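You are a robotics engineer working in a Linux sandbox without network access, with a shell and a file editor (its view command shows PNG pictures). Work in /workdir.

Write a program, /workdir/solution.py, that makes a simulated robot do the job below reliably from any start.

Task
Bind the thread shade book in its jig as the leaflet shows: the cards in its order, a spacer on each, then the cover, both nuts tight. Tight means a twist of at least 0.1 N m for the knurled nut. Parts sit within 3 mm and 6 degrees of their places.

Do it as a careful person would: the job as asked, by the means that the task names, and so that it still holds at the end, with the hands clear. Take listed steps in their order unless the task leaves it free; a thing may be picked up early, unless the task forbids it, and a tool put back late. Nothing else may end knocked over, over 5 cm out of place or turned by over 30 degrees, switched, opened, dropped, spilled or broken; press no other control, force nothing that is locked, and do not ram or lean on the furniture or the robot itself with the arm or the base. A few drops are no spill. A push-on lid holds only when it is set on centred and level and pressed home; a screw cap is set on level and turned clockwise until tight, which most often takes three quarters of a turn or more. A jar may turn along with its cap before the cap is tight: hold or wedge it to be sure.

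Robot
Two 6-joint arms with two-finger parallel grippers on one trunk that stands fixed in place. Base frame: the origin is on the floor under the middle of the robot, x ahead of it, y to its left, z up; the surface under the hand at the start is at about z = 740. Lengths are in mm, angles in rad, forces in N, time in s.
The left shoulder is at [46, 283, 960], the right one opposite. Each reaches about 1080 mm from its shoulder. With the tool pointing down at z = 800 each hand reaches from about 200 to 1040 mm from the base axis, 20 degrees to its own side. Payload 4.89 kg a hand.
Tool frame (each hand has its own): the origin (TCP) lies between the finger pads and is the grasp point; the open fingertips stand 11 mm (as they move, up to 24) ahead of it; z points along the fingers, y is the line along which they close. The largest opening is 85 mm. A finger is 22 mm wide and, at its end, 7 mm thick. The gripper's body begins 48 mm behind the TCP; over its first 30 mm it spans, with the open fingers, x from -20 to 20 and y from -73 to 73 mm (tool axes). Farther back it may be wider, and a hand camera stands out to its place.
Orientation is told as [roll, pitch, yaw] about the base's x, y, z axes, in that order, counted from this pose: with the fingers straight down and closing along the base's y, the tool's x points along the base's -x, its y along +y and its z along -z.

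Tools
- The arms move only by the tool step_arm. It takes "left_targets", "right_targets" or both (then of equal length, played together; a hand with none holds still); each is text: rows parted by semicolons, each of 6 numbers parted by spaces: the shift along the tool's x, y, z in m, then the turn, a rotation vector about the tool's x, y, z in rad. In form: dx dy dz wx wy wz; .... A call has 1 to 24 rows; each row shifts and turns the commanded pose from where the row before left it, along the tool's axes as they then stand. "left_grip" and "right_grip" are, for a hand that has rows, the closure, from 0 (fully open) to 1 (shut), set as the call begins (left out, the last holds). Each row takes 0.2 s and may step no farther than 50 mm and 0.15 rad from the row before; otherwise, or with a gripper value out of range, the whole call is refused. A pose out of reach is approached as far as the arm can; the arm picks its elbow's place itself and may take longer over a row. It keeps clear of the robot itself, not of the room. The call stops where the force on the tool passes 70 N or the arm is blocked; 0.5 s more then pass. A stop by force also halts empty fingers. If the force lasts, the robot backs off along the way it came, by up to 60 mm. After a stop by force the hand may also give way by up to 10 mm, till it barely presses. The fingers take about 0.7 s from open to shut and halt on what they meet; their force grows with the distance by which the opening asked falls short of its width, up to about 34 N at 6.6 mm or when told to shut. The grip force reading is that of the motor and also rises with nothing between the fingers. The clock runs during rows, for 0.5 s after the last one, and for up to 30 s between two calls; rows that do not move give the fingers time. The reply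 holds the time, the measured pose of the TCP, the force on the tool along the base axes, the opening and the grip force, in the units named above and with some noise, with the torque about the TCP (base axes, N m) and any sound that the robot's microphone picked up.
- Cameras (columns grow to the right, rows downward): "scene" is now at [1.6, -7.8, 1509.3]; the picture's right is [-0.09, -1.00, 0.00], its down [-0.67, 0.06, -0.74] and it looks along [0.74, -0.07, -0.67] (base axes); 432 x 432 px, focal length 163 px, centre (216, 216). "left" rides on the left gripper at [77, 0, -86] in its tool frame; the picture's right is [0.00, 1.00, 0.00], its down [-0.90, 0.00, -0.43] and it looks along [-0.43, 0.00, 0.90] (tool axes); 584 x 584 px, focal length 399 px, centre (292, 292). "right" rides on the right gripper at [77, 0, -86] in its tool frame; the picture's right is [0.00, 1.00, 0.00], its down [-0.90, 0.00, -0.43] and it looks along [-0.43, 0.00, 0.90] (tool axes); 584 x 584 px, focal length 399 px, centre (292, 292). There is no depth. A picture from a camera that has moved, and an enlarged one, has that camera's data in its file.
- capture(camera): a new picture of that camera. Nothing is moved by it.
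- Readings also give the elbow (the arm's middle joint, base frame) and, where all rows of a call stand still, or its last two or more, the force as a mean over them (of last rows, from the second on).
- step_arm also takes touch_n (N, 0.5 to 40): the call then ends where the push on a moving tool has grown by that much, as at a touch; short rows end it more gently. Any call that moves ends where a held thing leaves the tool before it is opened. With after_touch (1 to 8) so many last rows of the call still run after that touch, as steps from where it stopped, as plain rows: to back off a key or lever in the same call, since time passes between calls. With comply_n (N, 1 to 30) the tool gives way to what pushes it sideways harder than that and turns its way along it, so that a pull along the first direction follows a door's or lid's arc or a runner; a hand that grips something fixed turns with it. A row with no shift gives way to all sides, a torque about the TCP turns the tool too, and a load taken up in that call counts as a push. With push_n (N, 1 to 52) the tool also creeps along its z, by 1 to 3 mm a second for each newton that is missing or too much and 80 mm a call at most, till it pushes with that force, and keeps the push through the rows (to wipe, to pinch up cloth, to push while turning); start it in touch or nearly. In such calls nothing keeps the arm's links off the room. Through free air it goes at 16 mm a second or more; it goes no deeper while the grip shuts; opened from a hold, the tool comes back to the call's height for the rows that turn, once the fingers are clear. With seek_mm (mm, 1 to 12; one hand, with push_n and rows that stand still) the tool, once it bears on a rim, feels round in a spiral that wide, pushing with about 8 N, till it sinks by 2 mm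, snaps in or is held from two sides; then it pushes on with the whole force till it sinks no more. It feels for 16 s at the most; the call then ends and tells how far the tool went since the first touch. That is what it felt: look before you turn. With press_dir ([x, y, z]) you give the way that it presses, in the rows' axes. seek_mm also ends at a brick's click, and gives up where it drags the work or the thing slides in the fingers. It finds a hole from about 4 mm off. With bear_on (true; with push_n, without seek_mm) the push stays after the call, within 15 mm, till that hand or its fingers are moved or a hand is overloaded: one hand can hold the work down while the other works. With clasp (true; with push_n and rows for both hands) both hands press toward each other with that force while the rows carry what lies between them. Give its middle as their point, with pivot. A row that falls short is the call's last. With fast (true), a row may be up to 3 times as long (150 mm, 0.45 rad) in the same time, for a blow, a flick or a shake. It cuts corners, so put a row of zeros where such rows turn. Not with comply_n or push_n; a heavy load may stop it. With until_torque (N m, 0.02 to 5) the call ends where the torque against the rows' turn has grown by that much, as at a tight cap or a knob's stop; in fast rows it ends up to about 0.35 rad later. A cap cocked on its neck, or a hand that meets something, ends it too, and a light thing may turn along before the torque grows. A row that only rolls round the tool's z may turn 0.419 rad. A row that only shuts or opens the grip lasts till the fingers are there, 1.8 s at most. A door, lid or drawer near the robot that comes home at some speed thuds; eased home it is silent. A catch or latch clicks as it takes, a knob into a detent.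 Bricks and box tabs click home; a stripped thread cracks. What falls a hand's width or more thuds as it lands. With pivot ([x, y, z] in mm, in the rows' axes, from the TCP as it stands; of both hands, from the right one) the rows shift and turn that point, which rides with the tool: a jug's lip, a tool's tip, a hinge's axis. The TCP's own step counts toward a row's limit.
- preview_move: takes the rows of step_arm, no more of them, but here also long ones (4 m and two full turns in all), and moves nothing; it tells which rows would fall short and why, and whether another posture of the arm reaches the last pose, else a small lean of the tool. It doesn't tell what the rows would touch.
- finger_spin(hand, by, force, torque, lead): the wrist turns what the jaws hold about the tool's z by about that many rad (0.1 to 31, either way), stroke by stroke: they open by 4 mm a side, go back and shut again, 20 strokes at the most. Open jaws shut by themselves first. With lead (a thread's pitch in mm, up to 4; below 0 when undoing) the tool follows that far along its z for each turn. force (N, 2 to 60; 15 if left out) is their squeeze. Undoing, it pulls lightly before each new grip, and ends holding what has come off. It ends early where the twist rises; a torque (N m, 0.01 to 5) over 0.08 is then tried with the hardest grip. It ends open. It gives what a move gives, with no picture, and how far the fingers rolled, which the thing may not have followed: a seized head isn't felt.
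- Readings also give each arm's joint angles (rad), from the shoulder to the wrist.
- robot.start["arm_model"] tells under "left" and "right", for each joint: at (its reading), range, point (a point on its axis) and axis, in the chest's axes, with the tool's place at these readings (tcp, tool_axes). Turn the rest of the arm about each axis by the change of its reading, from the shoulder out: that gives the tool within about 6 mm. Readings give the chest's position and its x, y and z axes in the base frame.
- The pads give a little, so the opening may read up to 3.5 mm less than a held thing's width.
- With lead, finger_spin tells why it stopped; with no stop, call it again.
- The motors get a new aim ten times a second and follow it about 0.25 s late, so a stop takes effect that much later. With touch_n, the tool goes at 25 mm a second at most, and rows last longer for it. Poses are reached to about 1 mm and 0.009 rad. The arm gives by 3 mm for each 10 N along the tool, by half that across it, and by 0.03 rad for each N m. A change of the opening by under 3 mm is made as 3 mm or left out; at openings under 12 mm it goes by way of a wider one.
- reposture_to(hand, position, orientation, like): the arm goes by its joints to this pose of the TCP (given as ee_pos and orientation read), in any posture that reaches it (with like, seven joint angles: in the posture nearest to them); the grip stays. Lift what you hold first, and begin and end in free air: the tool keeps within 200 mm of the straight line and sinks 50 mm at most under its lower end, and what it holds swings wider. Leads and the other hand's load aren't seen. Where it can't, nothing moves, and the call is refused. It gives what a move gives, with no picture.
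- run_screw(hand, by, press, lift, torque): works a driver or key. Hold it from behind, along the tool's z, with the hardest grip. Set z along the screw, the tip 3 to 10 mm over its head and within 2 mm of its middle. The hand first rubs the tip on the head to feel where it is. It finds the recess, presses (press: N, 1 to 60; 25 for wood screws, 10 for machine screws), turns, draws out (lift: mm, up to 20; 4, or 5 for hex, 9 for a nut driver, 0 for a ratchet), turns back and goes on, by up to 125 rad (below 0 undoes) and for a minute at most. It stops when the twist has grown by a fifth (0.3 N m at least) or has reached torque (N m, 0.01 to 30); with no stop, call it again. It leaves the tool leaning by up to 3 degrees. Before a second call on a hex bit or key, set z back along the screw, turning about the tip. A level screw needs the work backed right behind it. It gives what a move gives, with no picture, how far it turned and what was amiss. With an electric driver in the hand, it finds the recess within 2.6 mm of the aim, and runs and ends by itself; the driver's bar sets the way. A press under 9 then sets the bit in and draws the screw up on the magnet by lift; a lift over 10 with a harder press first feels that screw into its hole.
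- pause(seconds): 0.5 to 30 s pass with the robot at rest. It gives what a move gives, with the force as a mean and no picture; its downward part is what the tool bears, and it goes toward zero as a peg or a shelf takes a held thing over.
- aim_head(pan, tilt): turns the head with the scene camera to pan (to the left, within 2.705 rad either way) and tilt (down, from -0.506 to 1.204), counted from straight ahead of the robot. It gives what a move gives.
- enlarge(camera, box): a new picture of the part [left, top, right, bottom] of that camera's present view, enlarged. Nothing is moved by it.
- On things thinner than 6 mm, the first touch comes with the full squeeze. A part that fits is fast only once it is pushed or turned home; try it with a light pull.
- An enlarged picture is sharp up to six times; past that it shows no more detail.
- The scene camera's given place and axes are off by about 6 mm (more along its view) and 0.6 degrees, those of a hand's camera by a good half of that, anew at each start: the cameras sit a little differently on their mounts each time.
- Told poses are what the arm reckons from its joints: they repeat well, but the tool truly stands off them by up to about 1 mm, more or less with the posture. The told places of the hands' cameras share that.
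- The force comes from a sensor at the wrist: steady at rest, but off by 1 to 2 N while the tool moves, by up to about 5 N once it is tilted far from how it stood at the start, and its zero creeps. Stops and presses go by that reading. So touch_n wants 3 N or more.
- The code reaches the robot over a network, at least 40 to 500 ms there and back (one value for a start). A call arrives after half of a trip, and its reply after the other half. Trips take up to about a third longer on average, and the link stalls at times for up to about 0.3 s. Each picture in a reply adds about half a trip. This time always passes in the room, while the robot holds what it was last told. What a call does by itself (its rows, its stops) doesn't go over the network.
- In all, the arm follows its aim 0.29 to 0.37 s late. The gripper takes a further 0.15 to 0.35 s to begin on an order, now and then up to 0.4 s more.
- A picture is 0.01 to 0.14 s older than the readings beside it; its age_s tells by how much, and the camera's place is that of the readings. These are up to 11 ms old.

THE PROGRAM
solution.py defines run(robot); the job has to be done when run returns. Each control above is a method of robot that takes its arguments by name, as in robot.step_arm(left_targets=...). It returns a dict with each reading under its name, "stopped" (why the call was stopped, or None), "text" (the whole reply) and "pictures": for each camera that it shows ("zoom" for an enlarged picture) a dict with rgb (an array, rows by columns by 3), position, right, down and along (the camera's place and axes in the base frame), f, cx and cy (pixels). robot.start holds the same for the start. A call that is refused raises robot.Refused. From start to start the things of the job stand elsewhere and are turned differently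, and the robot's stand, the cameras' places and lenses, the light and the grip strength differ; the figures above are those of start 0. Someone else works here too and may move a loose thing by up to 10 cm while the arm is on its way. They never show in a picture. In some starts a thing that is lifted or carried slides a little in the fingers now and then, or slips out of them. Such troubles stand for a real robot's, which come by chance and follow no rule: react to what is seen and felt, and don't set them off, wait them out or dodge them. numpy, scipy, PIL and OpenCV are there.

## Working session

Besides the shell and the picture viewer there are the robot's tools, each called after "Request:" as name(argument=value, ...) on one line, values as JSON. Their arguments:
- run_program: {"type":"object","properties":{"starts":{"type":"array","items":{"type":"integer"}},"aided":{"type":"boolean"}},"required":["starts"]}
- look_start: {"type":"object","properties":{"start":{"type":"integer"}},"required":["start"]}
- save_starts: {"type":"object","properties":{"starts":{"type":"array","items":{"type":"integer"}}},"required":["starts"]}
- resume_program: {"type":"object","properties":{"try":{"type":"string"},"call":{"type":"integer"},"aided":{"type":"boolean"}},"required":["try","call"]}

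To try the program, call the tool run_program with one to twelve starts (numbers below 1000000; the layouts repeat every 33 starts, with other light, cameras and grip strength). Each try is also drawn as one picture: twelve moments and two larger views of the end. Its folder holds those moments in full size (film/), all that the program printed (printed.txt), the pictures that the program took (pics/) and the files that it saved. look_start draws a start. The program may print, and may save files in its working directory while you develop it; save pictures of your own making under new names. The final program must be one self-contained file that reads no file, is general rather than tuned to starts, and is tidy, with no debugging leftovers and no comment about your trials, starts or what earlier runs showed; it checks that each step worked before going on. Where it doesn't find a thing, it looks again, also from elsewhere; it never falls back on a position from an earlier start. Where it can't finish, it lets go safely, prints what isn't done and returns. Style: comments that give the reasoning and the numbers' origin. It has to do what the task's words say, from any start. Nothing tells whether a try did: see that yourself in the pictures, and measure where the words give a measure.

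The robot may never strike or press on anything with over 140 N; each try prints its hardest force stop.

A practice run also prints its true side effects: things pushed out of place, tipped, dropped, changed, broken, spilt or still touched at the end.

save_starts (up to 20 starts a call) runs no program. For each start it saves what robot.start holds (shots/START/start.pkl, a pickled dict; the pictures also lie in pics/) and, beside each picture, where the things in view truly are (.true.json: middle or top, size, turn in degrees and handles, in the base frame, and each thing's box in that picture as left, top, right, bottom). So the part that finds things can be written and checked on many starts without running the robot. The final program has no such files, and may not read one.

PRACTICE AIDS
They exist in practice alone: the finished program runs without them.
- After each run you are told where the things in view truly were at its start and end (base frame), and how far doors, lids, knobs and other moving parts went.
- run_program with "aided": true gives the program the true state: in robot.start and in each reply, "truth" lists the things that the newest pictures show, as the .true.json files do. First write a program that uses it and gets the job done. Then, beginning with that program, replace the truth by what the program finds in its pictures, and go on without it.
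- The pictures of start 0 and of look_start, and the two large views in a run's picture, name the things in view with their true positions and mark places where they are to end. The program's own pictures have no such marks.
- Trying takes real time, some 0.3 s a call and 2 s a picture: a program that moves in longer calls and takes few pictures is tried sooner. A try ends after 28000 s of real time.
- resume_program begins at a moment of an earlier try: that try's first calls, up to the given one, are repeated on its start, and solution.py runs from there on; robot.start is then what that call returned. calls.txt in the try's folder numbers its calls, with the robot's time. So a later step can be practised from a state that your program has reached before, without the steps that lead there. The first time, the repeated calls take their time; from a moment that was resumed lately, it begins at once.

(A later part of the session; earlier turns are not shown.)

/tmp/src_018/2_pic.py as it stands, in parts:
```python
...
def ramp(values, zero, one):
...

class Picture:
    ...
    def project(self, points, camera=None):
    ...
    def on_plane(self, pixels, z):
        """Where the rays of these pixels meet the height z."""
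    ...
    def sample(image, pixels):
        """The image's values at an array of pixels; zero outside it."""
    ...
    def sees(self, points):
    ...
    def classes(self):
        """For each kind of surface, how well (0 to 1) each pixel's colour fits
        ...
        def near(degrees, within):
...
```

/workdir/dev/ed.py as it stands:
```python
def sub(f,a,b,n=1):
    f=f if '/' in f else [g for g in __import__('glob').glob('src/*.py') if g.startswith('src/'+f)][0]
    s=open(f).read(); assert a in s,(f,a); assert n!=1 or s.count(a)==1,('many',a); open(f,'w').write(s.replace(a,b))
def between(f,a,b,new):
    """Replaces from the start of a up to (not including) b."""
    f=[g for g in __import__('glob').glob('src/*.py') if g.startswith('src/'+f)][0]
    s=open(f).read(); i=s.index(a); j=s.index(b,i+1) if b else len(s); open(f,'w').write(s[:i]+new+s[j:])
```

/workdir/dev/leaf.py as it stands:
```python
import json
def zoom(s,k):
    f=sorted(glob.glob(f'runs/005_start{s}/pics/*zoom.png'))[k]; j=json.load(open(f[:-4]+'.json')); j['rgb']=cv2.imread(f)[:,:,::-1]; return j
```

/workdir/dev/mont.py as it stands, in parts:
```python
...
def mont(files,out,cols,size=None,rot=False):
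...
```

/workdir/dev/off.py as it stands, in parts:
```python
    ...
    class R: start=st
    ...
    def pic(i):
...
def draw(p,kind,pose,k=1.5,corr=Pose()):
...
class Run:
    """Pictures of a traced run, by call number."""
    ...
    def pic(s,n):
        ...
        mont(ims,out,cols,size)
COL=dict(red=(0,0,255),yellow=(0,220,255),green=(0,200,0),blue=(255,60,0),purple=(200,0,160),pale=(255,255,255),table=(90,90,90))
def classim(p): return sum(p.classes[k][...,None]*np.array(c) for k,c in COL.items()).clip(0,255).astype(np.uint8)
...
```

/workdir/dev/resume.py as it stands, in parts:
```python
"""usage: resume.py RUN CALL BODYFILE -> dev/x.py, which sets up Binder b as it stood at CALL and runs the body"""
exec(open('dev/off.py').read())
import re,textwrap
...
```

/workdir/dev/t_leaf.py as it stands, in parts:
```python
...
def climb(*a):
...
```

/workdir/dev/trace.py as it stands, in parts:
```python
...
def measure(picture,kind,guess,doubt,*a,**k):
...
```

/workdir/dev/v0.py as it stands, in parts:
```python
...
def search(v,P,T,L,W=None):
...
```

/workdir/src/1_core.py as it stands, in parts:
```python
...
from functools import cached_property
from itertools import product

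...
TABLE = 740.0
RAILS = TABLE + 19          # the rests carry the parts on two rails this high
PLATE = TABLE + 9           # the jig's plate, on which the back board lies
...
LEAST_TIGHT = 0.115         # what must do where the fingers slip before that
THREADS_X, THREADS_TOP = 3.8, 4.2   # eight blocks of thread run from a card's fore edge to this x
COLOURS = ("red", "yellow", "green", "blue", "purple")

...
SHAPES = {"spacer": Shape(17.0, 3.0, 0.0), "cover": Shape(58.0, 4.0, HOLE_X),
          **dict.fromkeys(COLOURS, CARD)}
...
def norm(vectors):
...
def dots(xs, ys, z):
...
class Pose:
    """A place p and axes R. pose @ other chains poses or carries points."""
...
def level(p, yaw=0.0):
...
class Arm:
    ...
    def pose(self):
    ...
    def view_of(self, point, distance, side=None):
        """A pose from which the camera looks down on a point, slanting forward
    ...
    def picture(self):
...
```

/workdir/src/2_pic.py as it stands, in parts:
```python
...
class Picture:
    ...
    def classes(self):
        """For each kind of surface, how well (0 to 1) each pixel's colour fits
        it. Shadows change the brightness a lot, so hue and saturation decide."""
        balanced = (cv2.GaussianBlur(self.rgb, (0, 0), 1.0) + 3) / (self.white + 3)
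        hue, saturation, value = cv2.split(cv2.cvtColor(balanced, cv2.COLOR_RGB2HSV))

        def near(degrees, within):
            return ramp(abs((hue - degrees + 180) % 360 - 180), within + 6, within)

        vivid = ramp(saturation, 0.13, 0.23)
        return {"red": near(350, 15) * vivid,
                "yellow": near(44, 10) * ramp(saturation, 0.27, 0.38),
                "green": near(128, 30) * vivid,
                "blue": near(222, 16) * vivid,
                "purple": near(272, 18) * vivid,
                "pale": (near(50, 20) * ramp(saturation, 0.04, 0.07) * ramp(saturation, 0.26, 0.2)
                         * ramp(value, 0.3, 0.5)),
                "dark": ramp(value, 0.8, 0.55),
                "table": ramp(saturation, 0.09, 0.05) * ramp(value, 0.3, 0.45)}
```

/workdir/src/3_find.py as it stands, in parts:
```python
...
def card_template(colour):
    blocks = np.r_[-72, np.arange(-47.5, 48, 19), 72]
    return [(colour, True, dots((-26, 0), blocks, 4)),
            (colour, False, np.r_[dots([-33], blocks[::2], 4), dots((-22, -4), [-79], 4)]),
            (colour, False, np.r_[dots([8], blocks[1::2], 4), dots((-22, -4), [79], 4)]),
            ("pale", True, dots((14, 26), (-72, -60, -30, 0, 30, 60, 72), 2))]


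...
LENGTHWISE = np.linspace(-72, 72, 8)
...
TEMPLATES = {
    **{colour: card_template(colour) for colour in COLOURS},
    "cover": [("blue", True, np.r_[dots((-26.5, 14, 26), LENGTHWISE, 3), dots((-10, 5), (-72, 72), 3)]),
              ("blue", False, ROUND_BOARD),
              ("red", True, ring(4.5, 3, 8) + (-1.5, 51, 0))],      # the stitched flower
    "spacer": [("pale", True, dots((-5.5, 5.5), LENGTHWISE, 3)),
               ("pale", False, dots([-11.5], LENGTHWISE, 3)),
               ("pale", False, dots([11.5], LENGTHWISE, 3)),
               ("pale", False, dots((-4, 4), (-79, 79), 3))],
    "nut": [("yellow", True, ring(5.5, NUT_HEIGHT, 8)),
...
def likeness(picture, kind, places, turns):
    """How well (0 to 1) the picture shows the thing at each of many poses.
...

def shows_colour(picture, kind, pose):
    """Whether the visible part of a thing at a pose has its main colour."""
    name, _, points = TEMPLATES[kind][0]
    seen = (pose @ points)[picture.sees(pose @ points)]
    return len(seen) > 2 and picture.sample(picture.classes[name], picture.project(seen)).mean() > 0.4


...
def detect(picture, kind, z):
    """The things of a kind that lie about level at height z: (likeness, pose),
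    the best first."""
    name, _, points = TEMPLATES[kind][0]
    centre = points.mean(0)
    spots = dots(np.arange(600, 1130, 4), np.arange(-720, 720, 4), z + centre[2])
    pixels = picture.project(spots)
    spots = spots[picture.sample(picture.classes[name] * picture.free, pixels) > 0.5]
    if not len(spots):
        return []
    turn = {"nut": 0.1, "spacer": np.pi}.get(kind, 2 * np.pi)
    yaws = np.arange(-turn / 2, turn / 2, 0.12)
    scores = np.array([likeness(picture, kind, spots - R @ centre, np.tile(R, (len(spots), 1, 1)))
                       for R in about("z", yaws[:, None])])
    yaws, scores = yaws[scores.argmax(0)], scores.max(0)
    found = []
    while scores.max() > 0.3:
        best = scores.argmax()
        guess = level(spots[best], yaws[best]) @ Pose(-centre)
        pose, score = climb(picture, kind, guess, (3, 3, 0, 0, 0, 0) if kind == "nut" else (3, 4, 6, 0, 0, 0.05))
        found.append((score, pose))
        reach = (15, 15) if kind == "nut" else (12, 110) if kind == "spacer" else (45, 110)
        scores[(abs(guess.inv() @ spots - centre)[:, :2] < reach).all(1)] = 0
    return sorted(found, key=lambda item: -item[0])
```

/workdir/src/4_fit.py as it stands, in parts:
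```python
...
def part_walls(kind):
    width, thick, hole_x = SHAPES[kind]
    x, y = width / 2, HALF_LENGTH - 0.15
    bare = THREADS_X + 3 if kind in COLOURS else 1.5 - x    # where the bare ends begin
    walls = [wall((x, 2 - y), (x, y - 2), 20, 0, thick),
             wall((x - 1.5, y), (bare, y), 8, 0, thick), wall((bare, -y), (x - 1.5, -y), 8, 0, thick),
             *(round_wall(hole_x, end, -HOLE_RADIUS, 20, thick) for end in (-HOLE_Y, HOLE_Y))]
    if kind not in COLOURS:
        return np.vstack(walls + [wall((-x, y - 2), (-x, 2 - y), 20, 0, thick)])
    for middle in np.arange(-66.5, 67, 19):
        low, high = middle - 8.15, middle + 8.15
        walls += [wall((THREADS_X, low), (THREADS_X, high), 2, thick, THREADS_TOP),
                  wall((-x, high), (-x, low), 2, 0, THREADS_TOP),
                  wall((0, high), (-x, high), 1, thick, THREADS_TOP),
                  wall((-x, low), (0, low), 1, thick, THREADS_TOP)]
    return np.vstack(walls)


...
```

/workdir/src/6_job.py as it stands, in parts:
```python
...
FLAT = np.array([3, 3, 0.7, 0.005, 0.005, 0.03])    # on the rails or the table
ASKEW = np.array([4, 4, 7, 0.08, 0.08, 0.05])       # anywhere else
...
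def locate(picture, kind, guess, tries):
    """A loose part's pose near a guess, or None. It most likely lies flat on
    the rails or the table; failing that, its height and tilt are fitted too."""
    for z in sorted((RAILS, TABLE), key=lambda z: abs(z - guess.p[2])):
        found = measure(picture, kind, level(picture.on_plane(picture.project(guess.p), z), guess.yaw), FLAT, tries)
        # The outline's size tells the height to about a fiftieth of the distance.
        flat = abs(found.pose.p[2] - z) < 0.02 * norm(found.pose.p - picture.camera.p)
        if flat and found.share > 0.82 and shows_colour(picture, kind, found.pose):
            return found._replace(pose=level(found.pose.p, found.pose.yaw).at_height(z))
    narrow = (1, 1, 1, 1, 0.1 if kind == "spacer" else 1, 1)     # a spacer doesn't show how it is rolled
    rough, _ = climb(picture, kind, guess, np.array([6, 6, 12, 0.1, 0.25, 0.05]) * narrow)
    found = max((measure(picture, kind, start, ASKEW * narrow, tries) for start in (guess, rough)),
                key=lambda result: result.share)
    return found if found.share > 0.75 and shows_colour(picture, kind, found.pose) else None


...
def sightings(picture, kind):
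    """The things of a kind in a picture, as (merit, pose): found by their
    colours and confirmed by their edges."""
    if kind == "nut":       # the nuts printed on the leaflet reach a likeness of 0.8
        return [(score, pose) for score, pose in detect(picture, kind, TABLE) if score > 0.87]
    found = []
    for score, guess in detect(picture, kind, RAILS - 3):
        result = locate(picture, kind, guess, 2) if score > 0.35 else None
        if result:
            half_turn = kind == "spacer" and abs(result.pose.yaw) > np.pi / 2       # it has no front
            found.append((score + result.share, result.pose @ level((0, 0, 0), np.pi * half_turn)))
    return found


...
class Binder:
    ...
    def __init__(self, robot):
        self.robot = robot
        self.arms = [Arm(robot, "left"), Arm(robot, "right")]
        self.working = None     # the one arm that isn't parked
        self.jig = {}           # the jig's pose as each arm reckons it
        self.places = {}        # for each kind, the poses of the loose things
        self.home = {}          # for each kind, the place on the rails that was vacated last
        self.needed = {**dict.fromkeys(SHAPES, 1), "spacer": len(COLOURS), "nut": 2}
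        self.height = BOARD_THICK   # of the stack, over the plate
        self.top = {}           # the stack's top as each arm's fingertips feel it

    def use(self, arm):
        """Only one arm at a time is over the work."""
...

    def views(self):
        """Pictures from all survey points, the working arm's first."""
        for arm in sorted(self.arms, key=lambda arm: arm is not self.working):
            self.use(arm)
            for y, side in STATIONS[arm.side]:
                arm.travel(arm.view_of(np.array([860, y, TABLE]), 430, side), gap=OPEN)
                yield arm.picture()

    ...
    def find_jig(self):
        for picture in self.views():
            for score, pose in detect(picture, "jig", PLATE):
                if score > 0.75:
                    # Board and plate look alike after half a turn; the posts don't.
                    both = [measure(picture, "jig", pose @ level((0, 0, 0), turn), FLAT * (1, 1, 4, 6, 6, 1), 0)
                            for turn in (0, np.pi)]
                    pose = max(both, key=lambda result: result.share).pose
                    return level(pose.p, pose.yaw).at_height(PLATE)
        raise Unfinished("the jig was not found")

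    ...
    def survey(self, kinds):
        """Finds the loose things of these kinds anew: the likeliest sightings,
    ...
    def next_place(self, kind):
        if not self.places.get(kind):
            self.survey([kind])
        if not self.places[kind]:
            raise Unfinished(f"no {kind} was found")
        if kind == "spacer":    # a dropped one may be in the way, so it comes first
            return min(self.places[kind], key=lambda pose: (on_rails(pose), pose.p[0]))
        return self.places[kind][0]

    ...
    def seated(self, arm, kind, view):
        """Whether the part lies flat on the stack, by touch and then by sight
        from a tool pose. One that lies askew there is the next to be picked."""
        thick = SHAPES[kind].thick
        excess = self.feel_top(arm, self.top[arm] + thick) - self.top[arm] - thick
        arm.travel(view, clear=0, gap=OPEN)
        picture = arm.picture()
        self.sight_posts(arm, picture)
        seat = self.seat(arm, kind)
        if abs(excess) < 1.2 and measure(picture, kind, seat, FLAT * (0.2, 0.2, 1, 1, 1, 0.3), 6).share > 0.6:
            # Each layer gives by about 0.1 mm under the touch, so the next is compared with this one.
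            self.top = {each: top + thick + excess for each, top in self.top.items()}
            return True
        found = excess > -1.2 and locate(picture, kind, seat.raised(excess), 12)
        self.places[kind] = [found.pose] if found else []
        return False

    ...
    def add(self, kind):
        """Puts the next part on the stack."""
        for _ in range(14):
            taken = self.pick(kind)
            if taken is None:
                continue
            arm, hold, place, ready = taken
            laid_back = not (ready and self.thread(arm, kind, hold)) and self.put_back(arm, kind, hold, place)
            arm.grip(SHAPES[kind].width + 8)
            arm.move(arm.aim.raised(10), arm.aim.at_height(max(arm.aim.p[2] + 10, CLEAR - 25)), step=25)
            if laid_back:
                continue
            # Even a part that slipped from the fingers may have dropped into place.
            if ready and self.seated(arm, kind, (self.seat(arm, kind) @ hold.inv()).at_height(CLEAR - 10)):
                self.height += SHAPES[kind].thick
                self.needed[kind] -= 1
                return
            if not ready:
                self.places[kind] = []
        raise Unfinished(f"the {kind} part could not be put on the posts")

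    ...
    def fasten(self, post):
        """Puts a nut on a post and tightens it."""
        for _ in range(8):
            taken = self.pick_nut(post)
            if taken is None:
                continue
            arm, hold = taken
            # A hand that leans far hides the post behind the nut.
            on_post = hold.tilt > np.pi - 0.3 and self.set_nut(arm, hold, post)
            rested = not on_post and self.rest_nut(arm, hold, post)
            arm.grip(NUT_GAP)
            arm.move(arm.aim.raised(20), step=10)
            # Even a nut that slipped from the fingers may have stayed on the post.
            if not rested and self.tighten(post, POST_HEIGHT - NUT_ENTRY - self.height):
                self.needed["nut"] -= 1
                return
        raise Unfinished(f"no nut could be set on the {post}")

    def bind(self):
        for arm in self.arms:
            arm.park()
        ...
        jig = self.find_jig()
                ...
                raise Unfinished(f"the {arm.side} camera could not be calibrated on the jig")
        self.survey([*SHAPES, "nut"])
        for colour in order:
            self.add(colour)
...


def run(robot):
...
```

View /tmp/m.png

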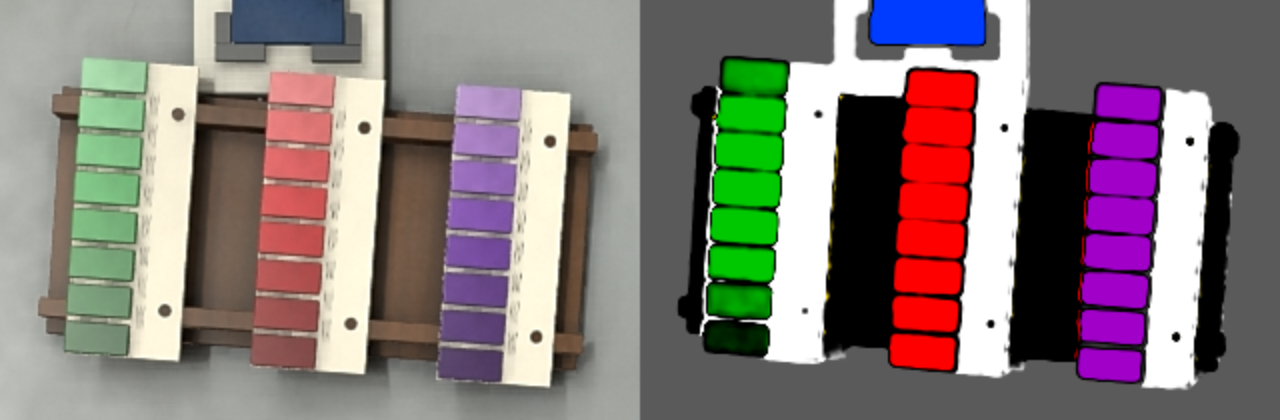

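```bash
cd /workdir && sed -n '196,236p' runs/023_start149/trace.txt | cut -c1-170; ls runs/023_start149 | head
```

```text
[108 226] < confirm <1036.2,312.1,759.0 y-0.030 t0.000>
[109 230]    step_arm l (1071.00,311.10,778.70) F (1.00,-1.00,-0.60) gap 56.00 
[110 234]    step_arm l (988.00,312.80,778.40) F (1.60,-1.30,-0.90) gap 56.00 
[112 236] < draw_nearer None
[112 236] < pick None
[112 236] > pick yellow
[112 236] > confirm L yellow <956.4,314.5,759.0 y-0.030 t0.000> <956.7,324.5,831.0 y1.541 t3.142> 66.00
[114 240]   measure pic114 yellow <956.2,314.0,759.1 y-0.032 t0.006> sh 0.94 d [-0.1 -0.5  0.1] [ 2. -5. -2.]
[114 240] < confirm <956.2,314.0,759.0 y-0.032 t0.000>
[116 244]    step_arm l (956.40,324.10,773.10) F (-0.40,0.00,0.70) gap 66.00 STOP stopped in row 4 (left hand): the force on the tool changed by as much as w
[118 247] < pick (L,<10.4,0.0,16.1 y1.568 t3.139>,<956.2,314.0,759.0 y-0.032 t0.000>,True)
[118 247] > thread L yellow <10.4,0.0,16.1 y1.568 t3.139>
[121 252]   INJECT held thing (860.20,140.50,821.20)
[121 252] < thread False
[121 252] > put_back L yellow <10.4,0.0,16.1 y1.568 t3.139> <956.2,314.0,759.0 y-0.032 t0.000>
[121 252] < put_back False
[123 254] > seated L yellow <860.1,140.5,840.0 y1.568 t3.139>
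[123 254] > feel_top L 757.18
[124 256]    step_arm l (879.90,129.70,817.70) F (-0.60,0.10,0.10) gap 0.00 
[125 257]    step_arm l (880.30,130.00,814.80) F (-1.30,-0.40,1.70) gap 0.00 STOP stopped in row 3 (left hand): the force on the tool changed by as much as w
[126 259]    step_arm l (880.40,130.00,814.80) F (-1.30,-0.10,1.70) gap 0.00 STOP stopped in row 4 (left hand): the force on the tool changed by as much as w
[128 264]    step_arm l (880.50,130.50,814.30) F (-1.20,-0.10,5.60) gap 0.00 
[129 265]    step_arm l (880.40,130.50,814.60) F (-0.50,-0.30,1.90) gap 0.00 STOP stopped in row 3 (left hand): the force on the tool changed by as much as w
[131 270]    step_arm l (880.40,128.30,814.40) F (-0.90,-1.80,5.60) gap 0.00 
[132 272]    step_arm l (880.70,129.30,815.10) F (-1.00,-1.10,2.30) gap 0.00 STOP stopped in row 3 (left hand): the force on the tool changed by as much as w
[134 277]    step_arm l (879.50,130.60,811.10) F (-0.20,-0.40,0.30) gap 0.00 
[135 281]    step_arm l (880.10,130.50,782.00) F (-0.20,0.00,2.40) gap 0.00 STOP stopped in row 18 (left hand): the force on the tool changed by as much as 
[137 283] < feel_top 757.15
[139 285]   sight L pic139 <860.5,130.6,749.5 y0.001 t0.000> 
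[139 285]   measure pic139 yellow <860.0,130.2,756.1 y-0.002 t0.006> sh 0.66 d [-0.5 -0.4 -2.4] [ 5.  4. -3.]
[139 285] < seated True
[139 285] < add None
[139 285] > add spacer
[139 285] > pick spacer
[139 285] > confirm R spacer <785.1,-251.5,759.0 y-0.440 t0.000> <774.7,-273.5,837.7 y-2.011 t2.531> 25.00
[142 291]   measure pic142 spacer <787.7,-251.4,759.2 y-0.440 t0.012> sh 0.95 d [2.3 1.3 0.2] [-12.  -2.  -0.]
[142 291] < confirm <787.7,-251.4,759.0 y-0.440 t0.000>
[144 294]    step_arm r (778.00,-274.00,778.00) F (-2.30,0.80,-0.70) gap 25.20 
[145 295] < pick (R,<9.5,0.0,29.6 y-1.569 t2.535>,<787.7,-251.4,759.0 y-0.440 t0.000>,True)
[145 295] > thread R spacer <9.5,0.0,29.6 y-1.569 t2.535>
[148 301]   INJECT held thing (882.40,106.10,822.70)
calls.txt
film
film.png
pics
pics.pkl
printed.txt
solution.py
trace.txt
```

```bash
cd /workdir && python3 - <<'E'
exec(open('dev/off.py').read())
def crop(run,n,at,h=130):
    p=Run(run).pic(n); u=p.project(np.array(at,float)); k=h*p.f/norm(np.array(at)-p.camera.p)
    M=np.array([[200/k,0,200-u[0]*200/k],[0,200/k,200-u[1]*200/k]])
    im=cv2.warpAffine(p.rgb[:,:,::-1].astype(np.uint8),M,(400,400),flags=cv2.INTER_CUBIC); cv2.putText(im,f'{run[-3:]}:{n}',(5,20),0,.6,(0,0,255),2); return im
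for s in (140,141,149): print([d['n'] for d in Run(f'023_start{s}').info if {140:298,141:168,149:118}[s]<d['n']<{140:320,141:195,149:160}[s]])
ims=[crop('023_start140',302,(916,-87,760)),crop('023_start141',171,(772,-105,760)),crop('023_start141',268,(797,29,760)),crop('023_start149',139,(860,130,760)),crop('023_start149',130,(860,130,760)),crop('023_start149',280,(860,90,760))]
mont(ims,'/tmp/m.png',3,400)
E
```

```text
[300, 302, 304, 307, 311, 313, 316]
[169, 171, 173, 176, 180, 182, 185, 189, 191, 193]
[139, 142, 157, 159]Traceback (most recent call last):
  File "<stdin>", line 7, in <module>
  File "<stdin>", line 3, in crop
  File "<string>", line 50, in pic
KeyError: 130
```

```bash
cd /workdir && cat >> dev/off.py <<'E'
def crop(run,n,at,h=130,S=400):
    p=Run(run).pic(n); u=p.project(np.array(at,float)); k=h*p.f/norm(np.array(at)-p.camera.p); s=S/2
    M=np.array([[s/k,0,s-u[0]*s/k],[0,s/k,s-u[1]*s/k]])
    im=cv2.warpAffine(p.rgb[:,:,::-1].astype(np.uint8),M,(S,S),flags=cv2.INTER_CUBIC); cv2.putText(im,f'{run[-3:]}:{n}',(5,20),0,.6,(0,0,255),2); return im
E
python3 - <<'E'
exec(open('dev/off.py').read())
ims=[crop('023_start140',302,(916,-87,760)),crop('023_start141',171,(772,-105,760)),crop('023_start141',268,(797,29,760)),crop('023_start149',139,(860,130,760)),crop('023_start149',157,(860,130,760)),crop('023_start149',280,(860,90,760))]
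mont(ims,'/tmp/m.png',3,400)
E
```

```text
(no output)
```

View /tmp/m.png

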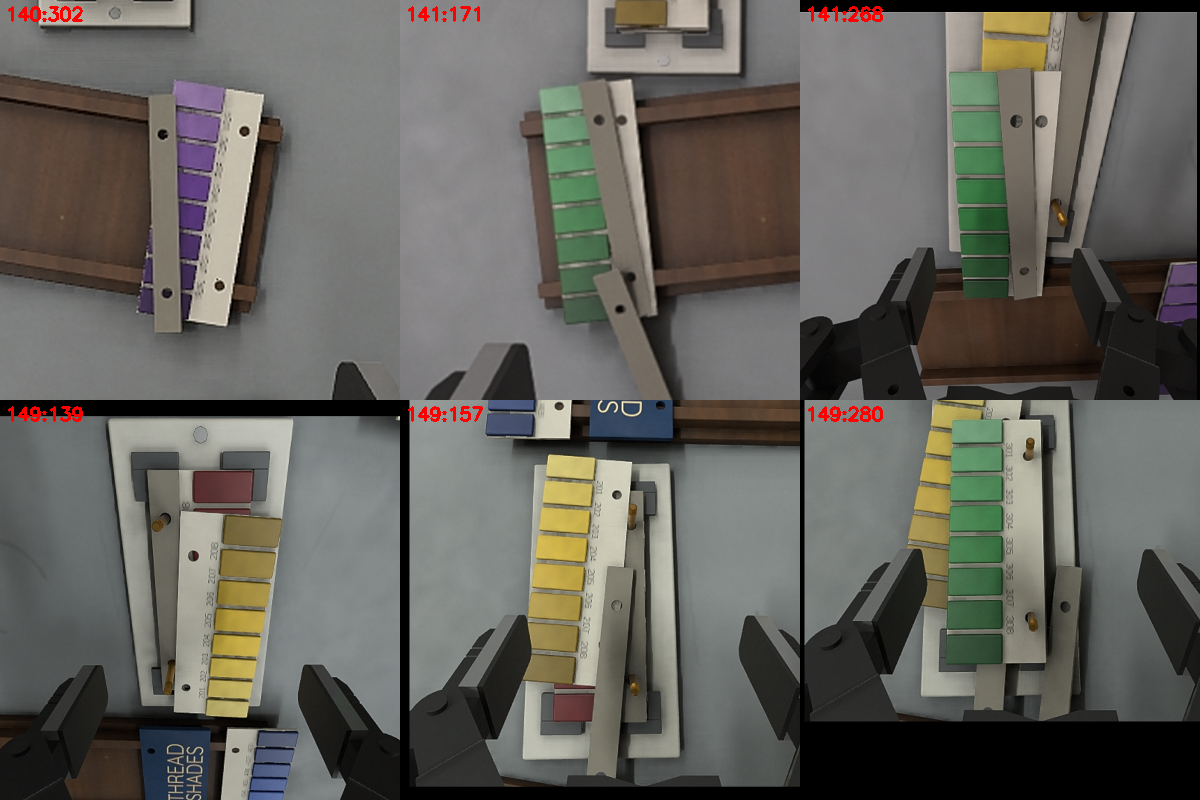

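```bash
cd /workdir && cat > dev/t_seat.py <<'E'
exec(open('dev/off.py').read())
import re,collections
S=collections.defaultdict(list); V=[]
for d in sorted(glob.glob('runs/02[134]_*')):
    r=Run(d); T=open(d+'/trace.txt').read()
    for m in re.finditer(r'measure pic(\d+) (\w+) <[^\n]* sh ([\d.]+) d [^\n]*\n[^\n]*< seated True',T):
        p=r.pic(int(m[1])); kind=m[2]; g=Pose(*p.fits[-1][1]); f=Pose(*p.fits[-1][3])
        lk=likeness(p,kind,f.p[None],f.R[None])[0]
        hsv=cv2.cvtColor((cv2.GaussianBlur(p.rgb,(0,0),1)+3)/(p.white+3),cv2.COLOR_RGB2HSV)
        ys=np.array([-70,-62,-35,-20,0,20,35,62,70.])
        if kind=='cover': v=(0,0)
        else:
            pts=f@dots([0 if kind=='spacer' else 20.4],ys,3); ok=p.sees(pts); h=p.sample(hsv,p.project(pts))[ok]
            v=np.median(h,0)
            V.append((kind=='spacer',*v,d[-12:],int(m[1])))
        S[kind].append((float(m[3]),lk,d[-12:],int(m[1])))
for k,v in S.items():
    a=np.array([x[:2] for x in v]); print(k,len(a),'share',np.percentile(a[:,0],[0,2,10,50]),'like',np.percentile(a[:,1],[0,2,10,50]),sorted(v,key=lambda x:x[1])[0][2:],sorted(v)[0][2:])
for sp in (0,1):
    a=np.array([x[1:4] for x in V if x[0]==sp]); print('spacer' if sp else 'card'); print(np.percentile(a,[0,2,10,50,90,98,100],axis=0).T)
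E
python3 dev/t_seat.py; python3 - <<'E'
exec(open('dev/off.py').read())
for run,n in (('023_start140',302),('023_start141',171),('023_start149',157)):
    p=Run(run).pic(n)
    for s,g in detect(p,'spacer',RAILS-3):
        f=locate(p,'spacer',g,2); print(run,n,round(s,2),g.p,round(g.yaw,2),f and (f.pose.p,round(f.share,2)))
E
```

```text
red 30 share [0.84 0.85 0.87 0.9 ] like [0.86 0.86 0.91 0.93] ('023_start140', 78) ('021_start114', 88)
spacer 133 share [0.79 0.82 0.87 0.92] like [0. 0. 0. 0.] ('021_start101', 96) ('023_start149', 206)
yellow 30 share [0.66 0.75 0.82 0.87] like [0.17 0.57 0.93 0.93] ('023_start149', 139) ('023_start149', 139)
green 27 share [0.86 0.86 0.87 0.88] like [0.93 0.93 0.93 0.97] ('021_start101', 196) ('021_start102', 171)
blue 25 share [0.84 0.84 0.85 0.87] like [0.99 1.   1.   1.  ] ('024_start144', 202) ('/021_start99', 217)
purple 24 share [0.8  0.8  0.82 0.87] like [0.69 0.83 1.   1.  ] ('023_start140', 356) ('023_start140', 356)
cover 23 share [0.81 0.81 0.85 0.9 ] like [0.98 0.98 1.   1.  ] ('024_start147', 299) ('024_start142', 287)
card
[[33.34 33.9  34.49 35.62 36.75 37.28 37.78]
 [ 0.11  0.11  0.12  0.12  0.13  0.13  0.15]
 [ 0.92  1.25  1.34  1.5   1.7   1.8   1.93]]
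spacer
[[34.87 35.08 35.47 36.13 36.79 37.57 38.01]
 [ 0.14  0.15  0.15  0.15  0.16  0.16  0.16]
 [ 0.82  0.89  0.92  1.03  1.12  1.18  1.21]]
023_start140 302 0.98 [ 951.38 -289.23  761.19] 0.02 (array([ 952.19, -292.06,  759.  ]), np.float64(1.0))
023_start140 302 0.75 [891.73 -69.53 741.54] 0.01 None
023_start140 302 0.59 [819.66  95.49 748.83] 0.02 None
023_start140 302 0.45 [880.81  30.6  758.97] -1.57 None
023_start140 302 0.37 [860.01  50.46 766.91] -1.02 None
023_start141 171 0.97 [ 876.02 -315.25  760.5 ] 0.52 (array([ 875.7 , -316.78,  759.  ]), np.float64(1.0))
023_start141 171 0.65 [ 800.58 -213.5   759.44] 0.37 (array([ 799.86, -221.54,  740.  ]), np.float64(0.85))
023_start141 171 0.6 [ 822.42 -323.97  757.57] 0.53 None
023_start141 171 0.46 [808.6  -15.24 755.35] 1.56 None
023_start141 171 0.44 [774.91  91.59 758.98] -0.01 None
023_start141 171 0.42 [814.2   -2.27 768.48] -0.97 None
023_start141 171 0.37 [1094.43  -83.75  760.78] -0.08 None
023_start149 157 0.29 [888.97 224.38 758.54] 0.47 None
```

```bash
cd /workdir && cat > dev/t_val.py <<'E'
exec(open('dev/off.py').read())
import re,collections
V=collections.defaultdict(list)
for d in sorted(glob.glob('runs/02[0134]_*')):
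    r=Run(d); T=open(d+'/trace.txt').read()
    m=re.search(r'\[(\d+) \d+\] > survey.*?\[(\d+) \d+\] < survey None (\{[^\n]*)',T,re.S); a,b=int(m[1]),int(m[2])
    P={k:[level(np.array(x[0].split(','),float),float(x[1])) for x in re.findall(r'<([^ ]*) y(\S+) t',v)] for k,v in re.findall(r'(\w+):\((.*?)\)',m[3])}
    J=re.findall(r'[LR]:<([^ ]*) y(\S+) t',T)[0]; J=level(np.array(J[0].split(','),float),float(J[1]))
    for n in r.by:
        if not a<n<=b: continue
        p=r.pic(n); hsv=cv2.cvtColor((cv2.GaussianBlur(p.rgb,(0,0),1)+3)/(p.white+3),cv2.COLOR_RGB2HSV)
        def add(name,pts):
            if p.sees(pts).all(): V[name].append(np.median(p.sample(hsv,p.project(pts)),0))
        ys=[-65,-30,-15,0,15,30,65]
        for q in P['spacer']: add('spacer',q@dots([0],ys,3))
        for c in COLOURS:
            for q in P[c]:
                add('spine',q@dots([20],ys,2)); add(c+'0',q@dots([-20,-12,-4],[-66.5],4)); add(c+'7',q@dots([-20,-12,-4],[66.5],4))
        add('plate',J@dots([-42,42],[-30,0,30],0))
        g=dots(np.arange(680,1080,40),np.arange(-700,700,40),TABLE); g=g[p.sees(g)]; h=p.sample(hsv,p.project(g))
        for c,(hu,w) in dict(red=(350,15),green=(128,30),blue=(222,16),purple=(272,18)).items():
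            s=h[(abs((h[:,0]-hu+180)%360-180)<w)&(h[:,1]<.13),1]
            V['tab'+c].append([0,np.percentile(s,80) if len(s)>8 else 0,0])
for k,v in V.items(): print(k,len(v),*np.percentile(v,[0,3,50,97,100],axis=0).T[1:])
E
python3 dev/t_val.py
```

```text
spine 403 [0.1  0.11 0.12 0.13 0.13] [1.32 1.45 1.69 1.94 2.03]
red0 114 [0.32 0.33 0.45 0.56 0.58] [0.7  0.72 0.9  1.06 1.08]
red7 97 [0.34 0.35 0.4  0.43 0.44] [1.27 1.31 1.57 1.79 1.87]
green0 95 [0.09 0.14 0.18 0.33 0.35] [0.58 0.62 0.87 1.08 1.1 ]
green7 88 [0.09 0.19 0.22 0.28 0.28] [0.72 1.19 1.39 1.71 1.77]
purple7 97 [0.26 0.27 0.28 0.31 0.31] [1.09 1.14 1.37 1.58 1.61]
plate 81 [0.07 0.08 0.08 0.09 0.09] [1.31 1.36 1.56 1.79 1.82]
tabred 228 [0. 0. 0. 0. 0.] [0. 0. 0. 0. 0.]
tabgreen 228 [0.   0.   0.01 0.02 0.03] [0. 0. 0. 0. 0.]
tabblue 228 [0.   0.   0.01 0.02 0.03] [0. 0. 0. 0. 0.]
tabpurple 228 [0.   0.   0.   0.01 0.02] [0. 0. 0. 0. 0.]
spacer 437 [0.14 0.14 0.15 0.16 0.16] [0.81 0.9  1.07 1.23 1.33]
purple0 111 [0.31 0.33 0.4  0.45 0.45] [0.5  0.56 0.7  0.81 0.85]
yellow0 104 [0.56 0.58 0.66 0.7  0.71] [0.73 0.81 0.93 1.1  1.14]
yellow7 109 [0.46 0.47 0.48 0.5  0.51] [1.31 1.37 1.6  1.85 1.89]
blue0 100 [0.19 0.25 0.33 0.44 0.44] [0.68 0.73 0.85 1.02 1.11]
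blue7 99 [0.27 0.27 0.3  0.34 0.34] [1.21 1.28 1.45 1.69 1.73]
```

```bash
cd /workdir && cp -r src dev/src_024 && python3 - <<'E'
exec(open('dev/ed.py').read())
sub('2','''        vivid = ramp(saturation, 0.13, 0.23)
''','''        vivid = ramp(saturation, 0.09, 0.17)
        pale = near(50, 20) * ramp(saturation, 0.04, 0.07) * ramp(saturation, 0.26, 0.2) * ramp(value, 0.3, 0.5)
''')
sub('2','''                "pale": (near(50, 20) * ramp(saturation, 0.04, 0.07) * ramp(saturation, 0.26, 0.2)
                         * ramp(value, 0.3, 0.5)),
''','''                "pale": pale,       # paper, the jig's plate and the spacers
                # Spacers are about as bright as the table, paper 1.4 to 2 times.
                "buff": pale * ramp(saturation, 0.1, 0.13) * ramp(value, 1.45, 1.3),
''')
sub('3','''    "spacer": [("pale", True, dots((-5.5, 5.5), LENGTHWISE, 3)),
               ("pale", False, dots([-11.5], LENGTHWISE, 3)),
               ("pale", False, dots([11.5], LENGTHWISE, 3)),
               ("pale", False, dots((-4, 4), (-79, 79), 3))],''','''    "spacer": [("buff", True, dots((-5.5, 5.5), LENGTHWISE, 3)),
               ("buff", False, dots([-11.5], LENGTHWISE, 3)),
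               ("buff", False, dots([11.5], LENGTHWISE, 3)),
               ("buff", False, dots((-4, 4), (-79, 79), 3))],''')
sub('3','''def shows_colour(picture, kind, pose):
    """Whether the visible part of a thing at a pose has its main colour."""''','''def shows_colour(picture, kind, pose, share=0.4):
    """Whether this share of what shows of a thing at a pose has its main colour."""''')
sub('3','picture.project(seen)).mean() > 0.4','picture.project(seen)).mean() > share')
sub('3','''        pose, score = climb(picture, kind, guess, (3, 3, 0, 0, 0, 0) if kind == "nut" else (3, 4, 6, 0, 0, 0.05))
        found.append((score, pose))
''','''        # A card looks much the same when it is shifted by one block.
        shifts = (0, -BLOCK, BLOCK) if kind in COLOURS else (0,)
        pose, score = max((climb(picture, kind, guess @ Pose((0, shift, 0)), spread) for shift in shifts),
                          key=lambda result: result[1])
        found.append((score, pose))
''')
sub('3','''    found = []
    while scores.max() > 0.3:''','''    found, spread = [], (3, 3, 0, 0, 0, 0) if kind == "nut" else (3, 4, 6, 0, 0, 0.05)
    while scores.max() > 0.3:''')
sub('3','np.arange(-47.5, 48, 19)','BLOCK * np.arange(-2.5, 3)')
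sub('4','np.arange(-66.5, 67, 19)','BLOCK * np.arange(-3.5, 4)')
sub('1','''THREADS_X, THREADS_TOP = 3.8, 4.2   # eight blocks of thread run from a card's fore edge to this x
''','''BLOCK = 19.0                # from one of a card's eight blocks of thread to the next
THREADS_X, THREADS_TOP = 3.8, 4.2   # they run from its fore edge to this x, and stand this high
''')
E
cat > dev/t_seat.py <<'E'
exec(open('dev/off.py').read())
import re,collections
S=collections.defaultdict(list)
def col(p,kind,pose):
    name,_,points=TEMPLATES[kind][0]; seen=(pose@points)[p.sees(pose@points)]; return p.sample(p.classes[name],p.project(seen)).mean()
for d in sorted(glob.glob('runs/02[0134]_*')):
    r=Run(d); T=open(d+'/trace.txt').read()
    for m in re.finditer(r'measure pic(\d+) (\w+) <[^\n]* sh ([\d.]+) d [^\n]*\n[^\n]*< seated True',T):
        p=r.pic(int(m[1])); kind=m[2]; g=Pose(*p.fits[-1][1]); f=Pose(*p.fits[-1][3])
        S[kind].append((col(p,kind,f),d[-12:],int(m[1])))
        if kind in COLOURS: S['missing'].append((col(p,'spacer',f@Pose((20.4,0,2))),d[-12:],int(m[1])))
for k,v in S.items(): print(k,len(v),np.percentile([x[0] for x in v],[0,2,10,50,90,98,100]),sorted(v)[0][1:],sorted(v)[-1][1:])
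E
python3 dev/t_seat.py; cat dev/t_leaf.py | head -20; python3 - <<'E'
exec(open('dev/off.py').read())
for run,n,k in (('023_start140',302,'spacer'),('023_start141',171,'spacer'),('023_start149',157,'spacer'),('024_start145',39,'green')):
    p=Run(run).pic(n)
    for s,g in detect(p,k,RAILS-3):
        f=locate(p,k,g,2); print(run,n,round(s,2),g.p,round(g.yaw,2),f and (f.pose.p,round(f.share,2)))
E
```

```text
red 38 [1. 1. 1. 1. 1. 1. 1.] ('/021_start99', 93) ('024_start148', 74)
missing 176 [0.05 0.06 0.1  0.24 0.56 0.77 0.84] ('020_start114', 85) ('020_start114', 209)
spacer 173 [0.88 0.98 1.   1.   1.   1.   1.  ] ('020_start100', 221) ('024_start148', 303)
yellow 38 [0.44 0.85 1.   1.   1.   1.   1.  ] ('023_start149', 139) ('024_start148', 116)
green 35 [1. 1. 1. 1. 1. 1. 1.] ('/021_start99', 175) ('024_start148', 157)
blue 33 [1. 1. 1. 1. 1. 1. 1.] ('/021_start99', 217) ('024_start148', 204)
purple 32 [0.69 0.88 1.   1.   1.   1.   1.  ] ('023_start140', 356) ('024_start148', 279)
cover 31 [1. 1. 1. 1. 1. 1. 1.] ('/021_start99', 309) ('024_start148', 326)
exec(open('dev/off.py').read()); exec(open('dev/leaf.py').read())
_c=climb
def climb(*a):
    r=_c(*a); S.append(round(float(r[1]),2)); return r
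ims=[]
for s in range(1,13):
    S=[]; t=time.time(); w=Picture(zoom(s,-2)); l=find_leaflet(w); p=Picture(zoom(s,-1),w.white); l2=find_leaflet(p)
    threads = np.linspace((-90, 233), (-60, 226), 12); rows = np.array([on_sheet(threads + (102.7 * (step % 4 - 1), -88 * (step // 4))) for step in range(1, 6)])
    ag=lambda q,L:min(round(float(q.sample(q.classes[c],q.project(L@rows[i])).mean()),2) for i,c in enumerate(COLOURS)) if L else None
    print(s,S,l and l.p.round(),l and round(l.yaw,2),ag(w,l),ag(p,l2),round(time.time()-t,1))
    ims.append(cv2.cvtColor(np.uint8(w.classes['dark']*255),cv2.COLOR_GRAY2BGR)[20:250])
mont(ims,'/tmp/m.png',4,300)
023_start140 302 1.0 [ 953.21 -291.86  755.43] 0.03 (array([ 952.19, -292.06,  759.  ]), np.float64(1.0))
023_start140 302 0.74 [892.21 -69.49 738.75] 0.01 None
023_start141 171 0.99 [ 876.81 -318.56  754.56] 0.53 (array([ 875.7 , -316.79,  759.  ]), np.float64(1.0))
023_start141 171 0.67 [ 799.71 -214.47  747.51] 0.38 (array([ 801.01, -220.61,  747.78]), np.float64(0.87))
023_start141 171 0.61 [ 821.92 -324.39  755.98] 0.52 None
023_start141 171 0.48 [ 785.75 -104.54  769.65] 0.21 (array([ 784.14, -104.14,  772.84]), np.float64(0.81))
023_start149 157 0.63 [866.25 101.28 752.87] -0.11 None
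023_start149 157 0.49 [867.06 139.28 758.47] -0.54 None
023_start149 157 0.45 [883.47 153.24 754.02] 0.12 None
024_start145 39 0.97 [731.12 -30.68 752.03] -0.06 (array([731.84, -34.  , 759.  ]), np.float64(0.95))
```

```bash
cd /workdir && sed -i 's/pale=(255,255,255),table/pale=(255,255,255),buff=(-120,-120,0),table/' dev/off.py && python3 - <<'E'
exec(open('dev/off.py').read())
ims=[]
for run,n,at in (('023_start140',302,(892,-80,760)),('023_start149',157,(866,101,760))):
    p=Run(run).pic(n); s,g=[x for x in detect(p,'spacer',RAILS-3) if norm(x[1].p-at)<40][0]
    u=p.project(np.array(at,float)).astype(int); h=110 if n==302 else 260
    sl=np.s_[max(u[1]-h,0):u[1]+h,max(u[0]-h,0):u[0]+h]
    ims+=[cv2.resize(classim(p)[sl],(400,400)),cv2.resize(draw(p,'spacer',g,1)[sl],(400,400))]
    for z in (740,750,759,765,772):
        st=level(p.on_plane(p.project(g.p),z),g.yaw)
        for tries in (2,12):
            f=measure(p,'spacer',st,ASKEW*(1,1,1,1,.1,1),tries); print(n,z,tries,f.pose.p,round(f.pose.yaw,2),round(f.pose.tilt,2),round(f.share,2))
mont(ims,'/tmp/m.png',4,300)
E
```

```text
302 740 2 [892.83 -74.67 753.86] 0.02 0.14 0.39
302 740 12 [891.87 -72.4  764.22] 0.06 0.29 0.48
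302 750 2 [892.5  -69.9  755.76] 0.03 0.13 0.39
302 750 12 [893.28 -68.93 769.34] 0.1 0.07 0.5
302 759 2 [892.42 -69.94 756.75] 0.02 0.14 0.38
302 759 12 [885.34 -68.72 760.85] -0.05 0.04 0.51
302 765 2 [892.09 -62.18 757.29] 0.02 0.17 0.46
302 765 12 [889.56 -86.15 777.79] -0.05 0.43 0.61
302 772 2 [889.07 -73.08 790.36] -0.02 0.17 0.45
302 772 12 [884.69 -72.81 785.73] -0.04 0.13 0.53
157 740 2 [867.25  96.18 756.02] -0.11 0.12 0.41
157 740 12 [867.25  96.18 756.02] -0.11 0.12 0.41
157 750 2 [867.49  98.96 756.96] -0.11 0.07 0.45
157 750 12 [868.27 105.23 759.19] -0.11 0.09 0.53
157 759 2 [867.89 102.09 758.57] -0.11 0.0 0.56
157 759 12 [867.89 102.09 758.57] -0.11 0.0 0.56
157 765 2 [868.27 105.23 759.2 ] -0.11 0.09 0.53
157 765 12 [868.27 105.23 759.2 ] -0.11 0.09 0.53
157 772 2 [867.73 100.99 757.54] -0.11 0.02 0.52
157 772 12 [867.73 100.99 757.54] -0.11 0.02 0.52
```

View /tmp/m.png

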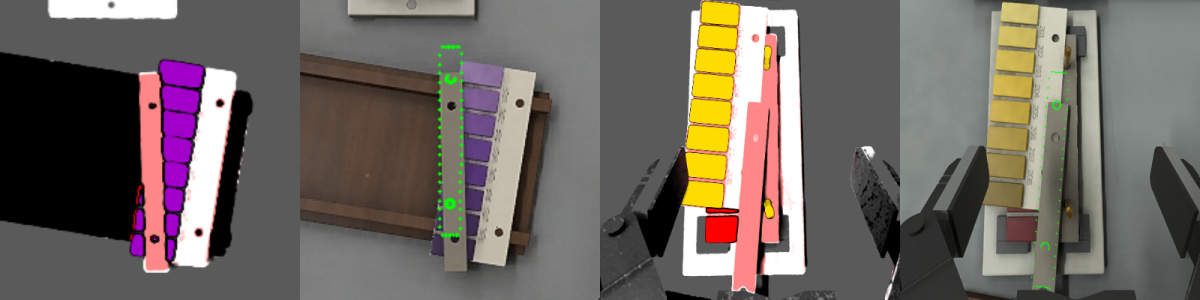

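```bash
cd /workdir && python3 - <<'E'
exec(open('dev/ed.py').read())
sub('3','''        # A card looks much the same when it is shifted by one block.
        shifts = (0, -BLOCK, BLOCK) if kind in COLOURS else (0,)
''','''        # A long part looks much the same when it is shifted lengthwise, a card by one block.
        shifts = (0, -BLOCK, BLOCK) if kind in SHAPES else (0,)
''')
sub('6','''    rough, _ = climb(picture, kind, guess, np.array([6, 6, 12, 0.1, 0.25, 0.05]) * narrow)
    found = max((measure(picture, kind, start, ASKEW * narrow, tries) for start in (guess, rough)),
                key=lambda result: result.share)
''','''    rough, _ = climb(picture, kind, guess, np.array([6, 6, 12, 0.1, 0.25, 0.05]) * narrow)
    starts = guess, rough, Pose(picture.on_plane(picture.project(rough.p), RAILS + 4), rough.R)
    found = max((measure(picture, kind, start, ASKEW * narrow, tries) for start in starts),
                key=lambda result: result.share)
''')
sub('6','''    def views(self):
        """Pictures from all survey points, the working arm's first."""
''','''    def views(self):
        """Pictures from all survey points, the working arm's first. Each further
        round within one step of the job looks from elsewhere."""
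        shift = np.array(SHIFTS[self.rounds % len(SHIFTS)])
        self.rounds += 1
''')
sub('6','arm.view_of(np.array([860, y, TABLE]), 430, side)','arm.view_of(shift + (860, y, TABLE), 430, side)')
sub('6','''LEANS = ''','''SHIFTS = ((0, 0, 0), (-100, 60, -40), (50, -60, -80))       # of all survey points, for a second look
LEANS = ''')
sub('6','''        self.top = {}           # the stack's top as each arm's fingertips feel it
''','''        self.top = {}           # the stack's top as each arm's fingertips feel it
        self.rounds = 0         # of surveys since the last step was done
''')
sub('6','''        if not self.places.get(kind):
            self.survey([kind])
''','''        for _ in SHIFTS:
            if not self.places[kind]:
                self.survey([kind])
''')
sub('6','''        for picture in self.views():
            for score, pose in detect(picture, "jig", PLATE):''','''        for picture in chain.from_iterable(self.views() for _ in SHIFTS):
            for score, pose in detect(picture, "jig", PLATE):''')
sub('1','from itertools import product','from itertools import chain, product')
sub('6','''        self.survey([*SHAPES, "nut"])
''','''        self.rounds = 0
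        self.survey([*SHAPES, "nut"])
''')
sub('6','''        """Puts the next part on the stack."""
''','''        """Puts the next part on the stack."""
        self.rounds = 0
''')
sub('6','''        """Puts a nut on a post and tightens it."""
''','''        """Puts a nut on a post and tightens it."""
        self.rounds = 0
''')
sub('6','''        if abs(excess) < 1.2 and measure(picture, kind, seat, FLAT * (0.2, 0.2, 1, 1, 1, 0.3), 6).share > 0.6:
''','''        found = measure(picture, kind, seat, FLAT * (0.2, 0.2, 1, 1, 1, 0.3), 6)
        if abs(excess) < 1.2 and found.share > 0.7 and shows_colour(picture, kind, seat, 0.6):
''')
E
python3 - <<'E'
exec(open('dev/off.py').read())
for run,n,k in (('023_start140',302,'spacer'),('023_start141',171,'spacer'),('023_start149',157,'spacer'),('024_start145',39,'green')):
    p=Run(run).pic(n)
    for s,g in detect(p,k,RAILS-3):
        t=time.time(); f=locate(p,k,g,2); print(run,n,round(s,2),g.p,round(g.yaw,2),f and (f.pose.p,round(f.share,2)),round(time.time()-t,1))
E
python3 dev/t_leaf.py; cat dev/resume.py
```

```text
023_start140 302 1.0 [ 953.21 -291.86  755.43] 0.03 (array([ 952.19, -292.06,  759.  ]), np.float64(1.0)) 0.1
023_start140 302 1.0 [893.49 -96.44 754.34] 0.04 (array([892.91, -96.16, 759.  ]), np.float64(0.99)) 0.1
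023_start141 171 0.99 [ 876.81 -318.56  754.56] 0.53 (array([ 875.7 , -316.79,  759.  ]), np.float64(1.0)) 0.1
023_start141 171 0.67 [ 799.71 -214.47  747.51] 0.38 (array([ 801.01, -220.61,  747.78]), np.float64(0.87)) 1.5
023_start141 171 0.61 [ 821.92 -324.39  755.98] 0.52 None 1.3
023_start141 171 0.48 [ 785.75 -104.54  769.65] 0.21 (array([ 784.14, -104.14,  772.84]), np.float64(0.81)) 1.5
023_start149 157 0.63 [866.25 101.28 752.87] -0.11 None 1.5
023_start149 157 0.49 [867.06 139.28 758.47] -0.54 None 1.4
023_start149 157 0.45 [883.47 153.24 754.02] 0.12 None 1.4
024_start145 39 0.97 [731.12 -30.68 752.03] -0.06 (array([731.84, -34.  , 759.  ]), np.float64(0.95)) 0.1
1 [1.0, 1.0, 1.0, 1.0] [1244.   71.  843.] 0.09 0.78 0.99 1.3
2 [1.0, 1.0, 1.0, 1.0] [1201.  -28.  849.] -0.21 0.93 1.0 1.5
3 [0.99, 0.99, 1.0, 1.0] [1174.   65.  867.] 0.02 0.59 1.0 1.4
4 [0.98, 0.98, 0.98, 0.99] [1142.   83.  862.] 0.06 0.81 1.0 1.4
5 [0.98, 0.98, 0.97, 0.97] [1170.   71.  838.] -0.14 0.7 0.01 1.3
6 [1.0, 1.0, 0.63, 0.63] [1197.  -44.  857.] 0.0 0.64 0.6 1.1
7 [1.0, 1.0, 1.0, 1.0] [1186.   39.  856.] 0.15 0.69 0.98 1.1
8 [0.97, 0.98, 0.62, 0.62] [1233.  217.  857.] -0.03 0.27 0.0 1.1
9 [0.99, 0.99, 1.0, 1.0] [1191.   57.  854.] -0.06 0.63 0.98 1.3
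10 [1.0, 1.0, 0.67, 0.67] [1158.  -66.  862.] 0.03 0.4 0.91 1.1
11 [0.99, 0.99, 0.98, 0.98] [1148.   85.  869.] 0.03 0.75 0.0 0.8
12 [1.0, 1.0, 1.0, 1.0] [1167.   -1.  865.] -0.27 0.67 0.99 0.9
"""usage: resume.py RUN CALL BODYFILE -> dev/x.py, which sets up Binder b as it stood at CALL and runs the body"""
exec(open('dev/off.py').read())
import re,textwrap
R=Run(sys.argv[1]); N=int(sys.argv[2]); L=[l for l in open(R.dir+'/trace.txt') if (m:=re.match(r'\[(\d+) ',l)) and int(m[1])<=N]; T=''.join(L)
out=['def _run(robot):','    b=Binder(robot); L,R=b.arms; b.working=None']
def lit(p): return f"Pose({p.p.round(4).tolist()},turn_of({vector_of(p.R).round(7).tolist()}))"
kinds=re.findall(r'> add (\w+)',T)[:T.count('< add None')]
h=4+sum(SHAPES[k].thick for k in kinds); tops=[float(x) for x in re.findall(r'< feel_top ([\d.]+)',T)[:2]]
for A,side,top in zip('LR',('left','right'),tops):
    d=[d for d in R.info if d['side']==side and d['n']<=N][-1]
    out.append(f"    {A}.correction={A}.mount.inv()@{lit(Pose(*d['tool']).inv()@Pose(*d['cam']))}; {A}.white=np.float32({d['white'].tolist()})")
    x,y,z,w=re.findall(rf'sight {A} pic\d+ <(\S+),(\S+),(\S+) y(\S+) ',T)[-1]
    out.append(f"    b.jig[{A}]=level(({x},{y},{z}),{w}); b.top[{A}]={top+(h-4)-.11*len(kinds):.2f}")
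out.append(f"    b.height={h}; b.working=min(b.arms,key=lambda a:abs(a.pose.p[1]-470*a.sign)*-1)")
for k in kinds: out.append(f"    b.needed['{k}']-=1")
open('dev/x.py','w').write('\n\n'+'\n'.join(out)+'\n'+textwrap.indent(open(sys.argv[3]).read(),'    '))
```

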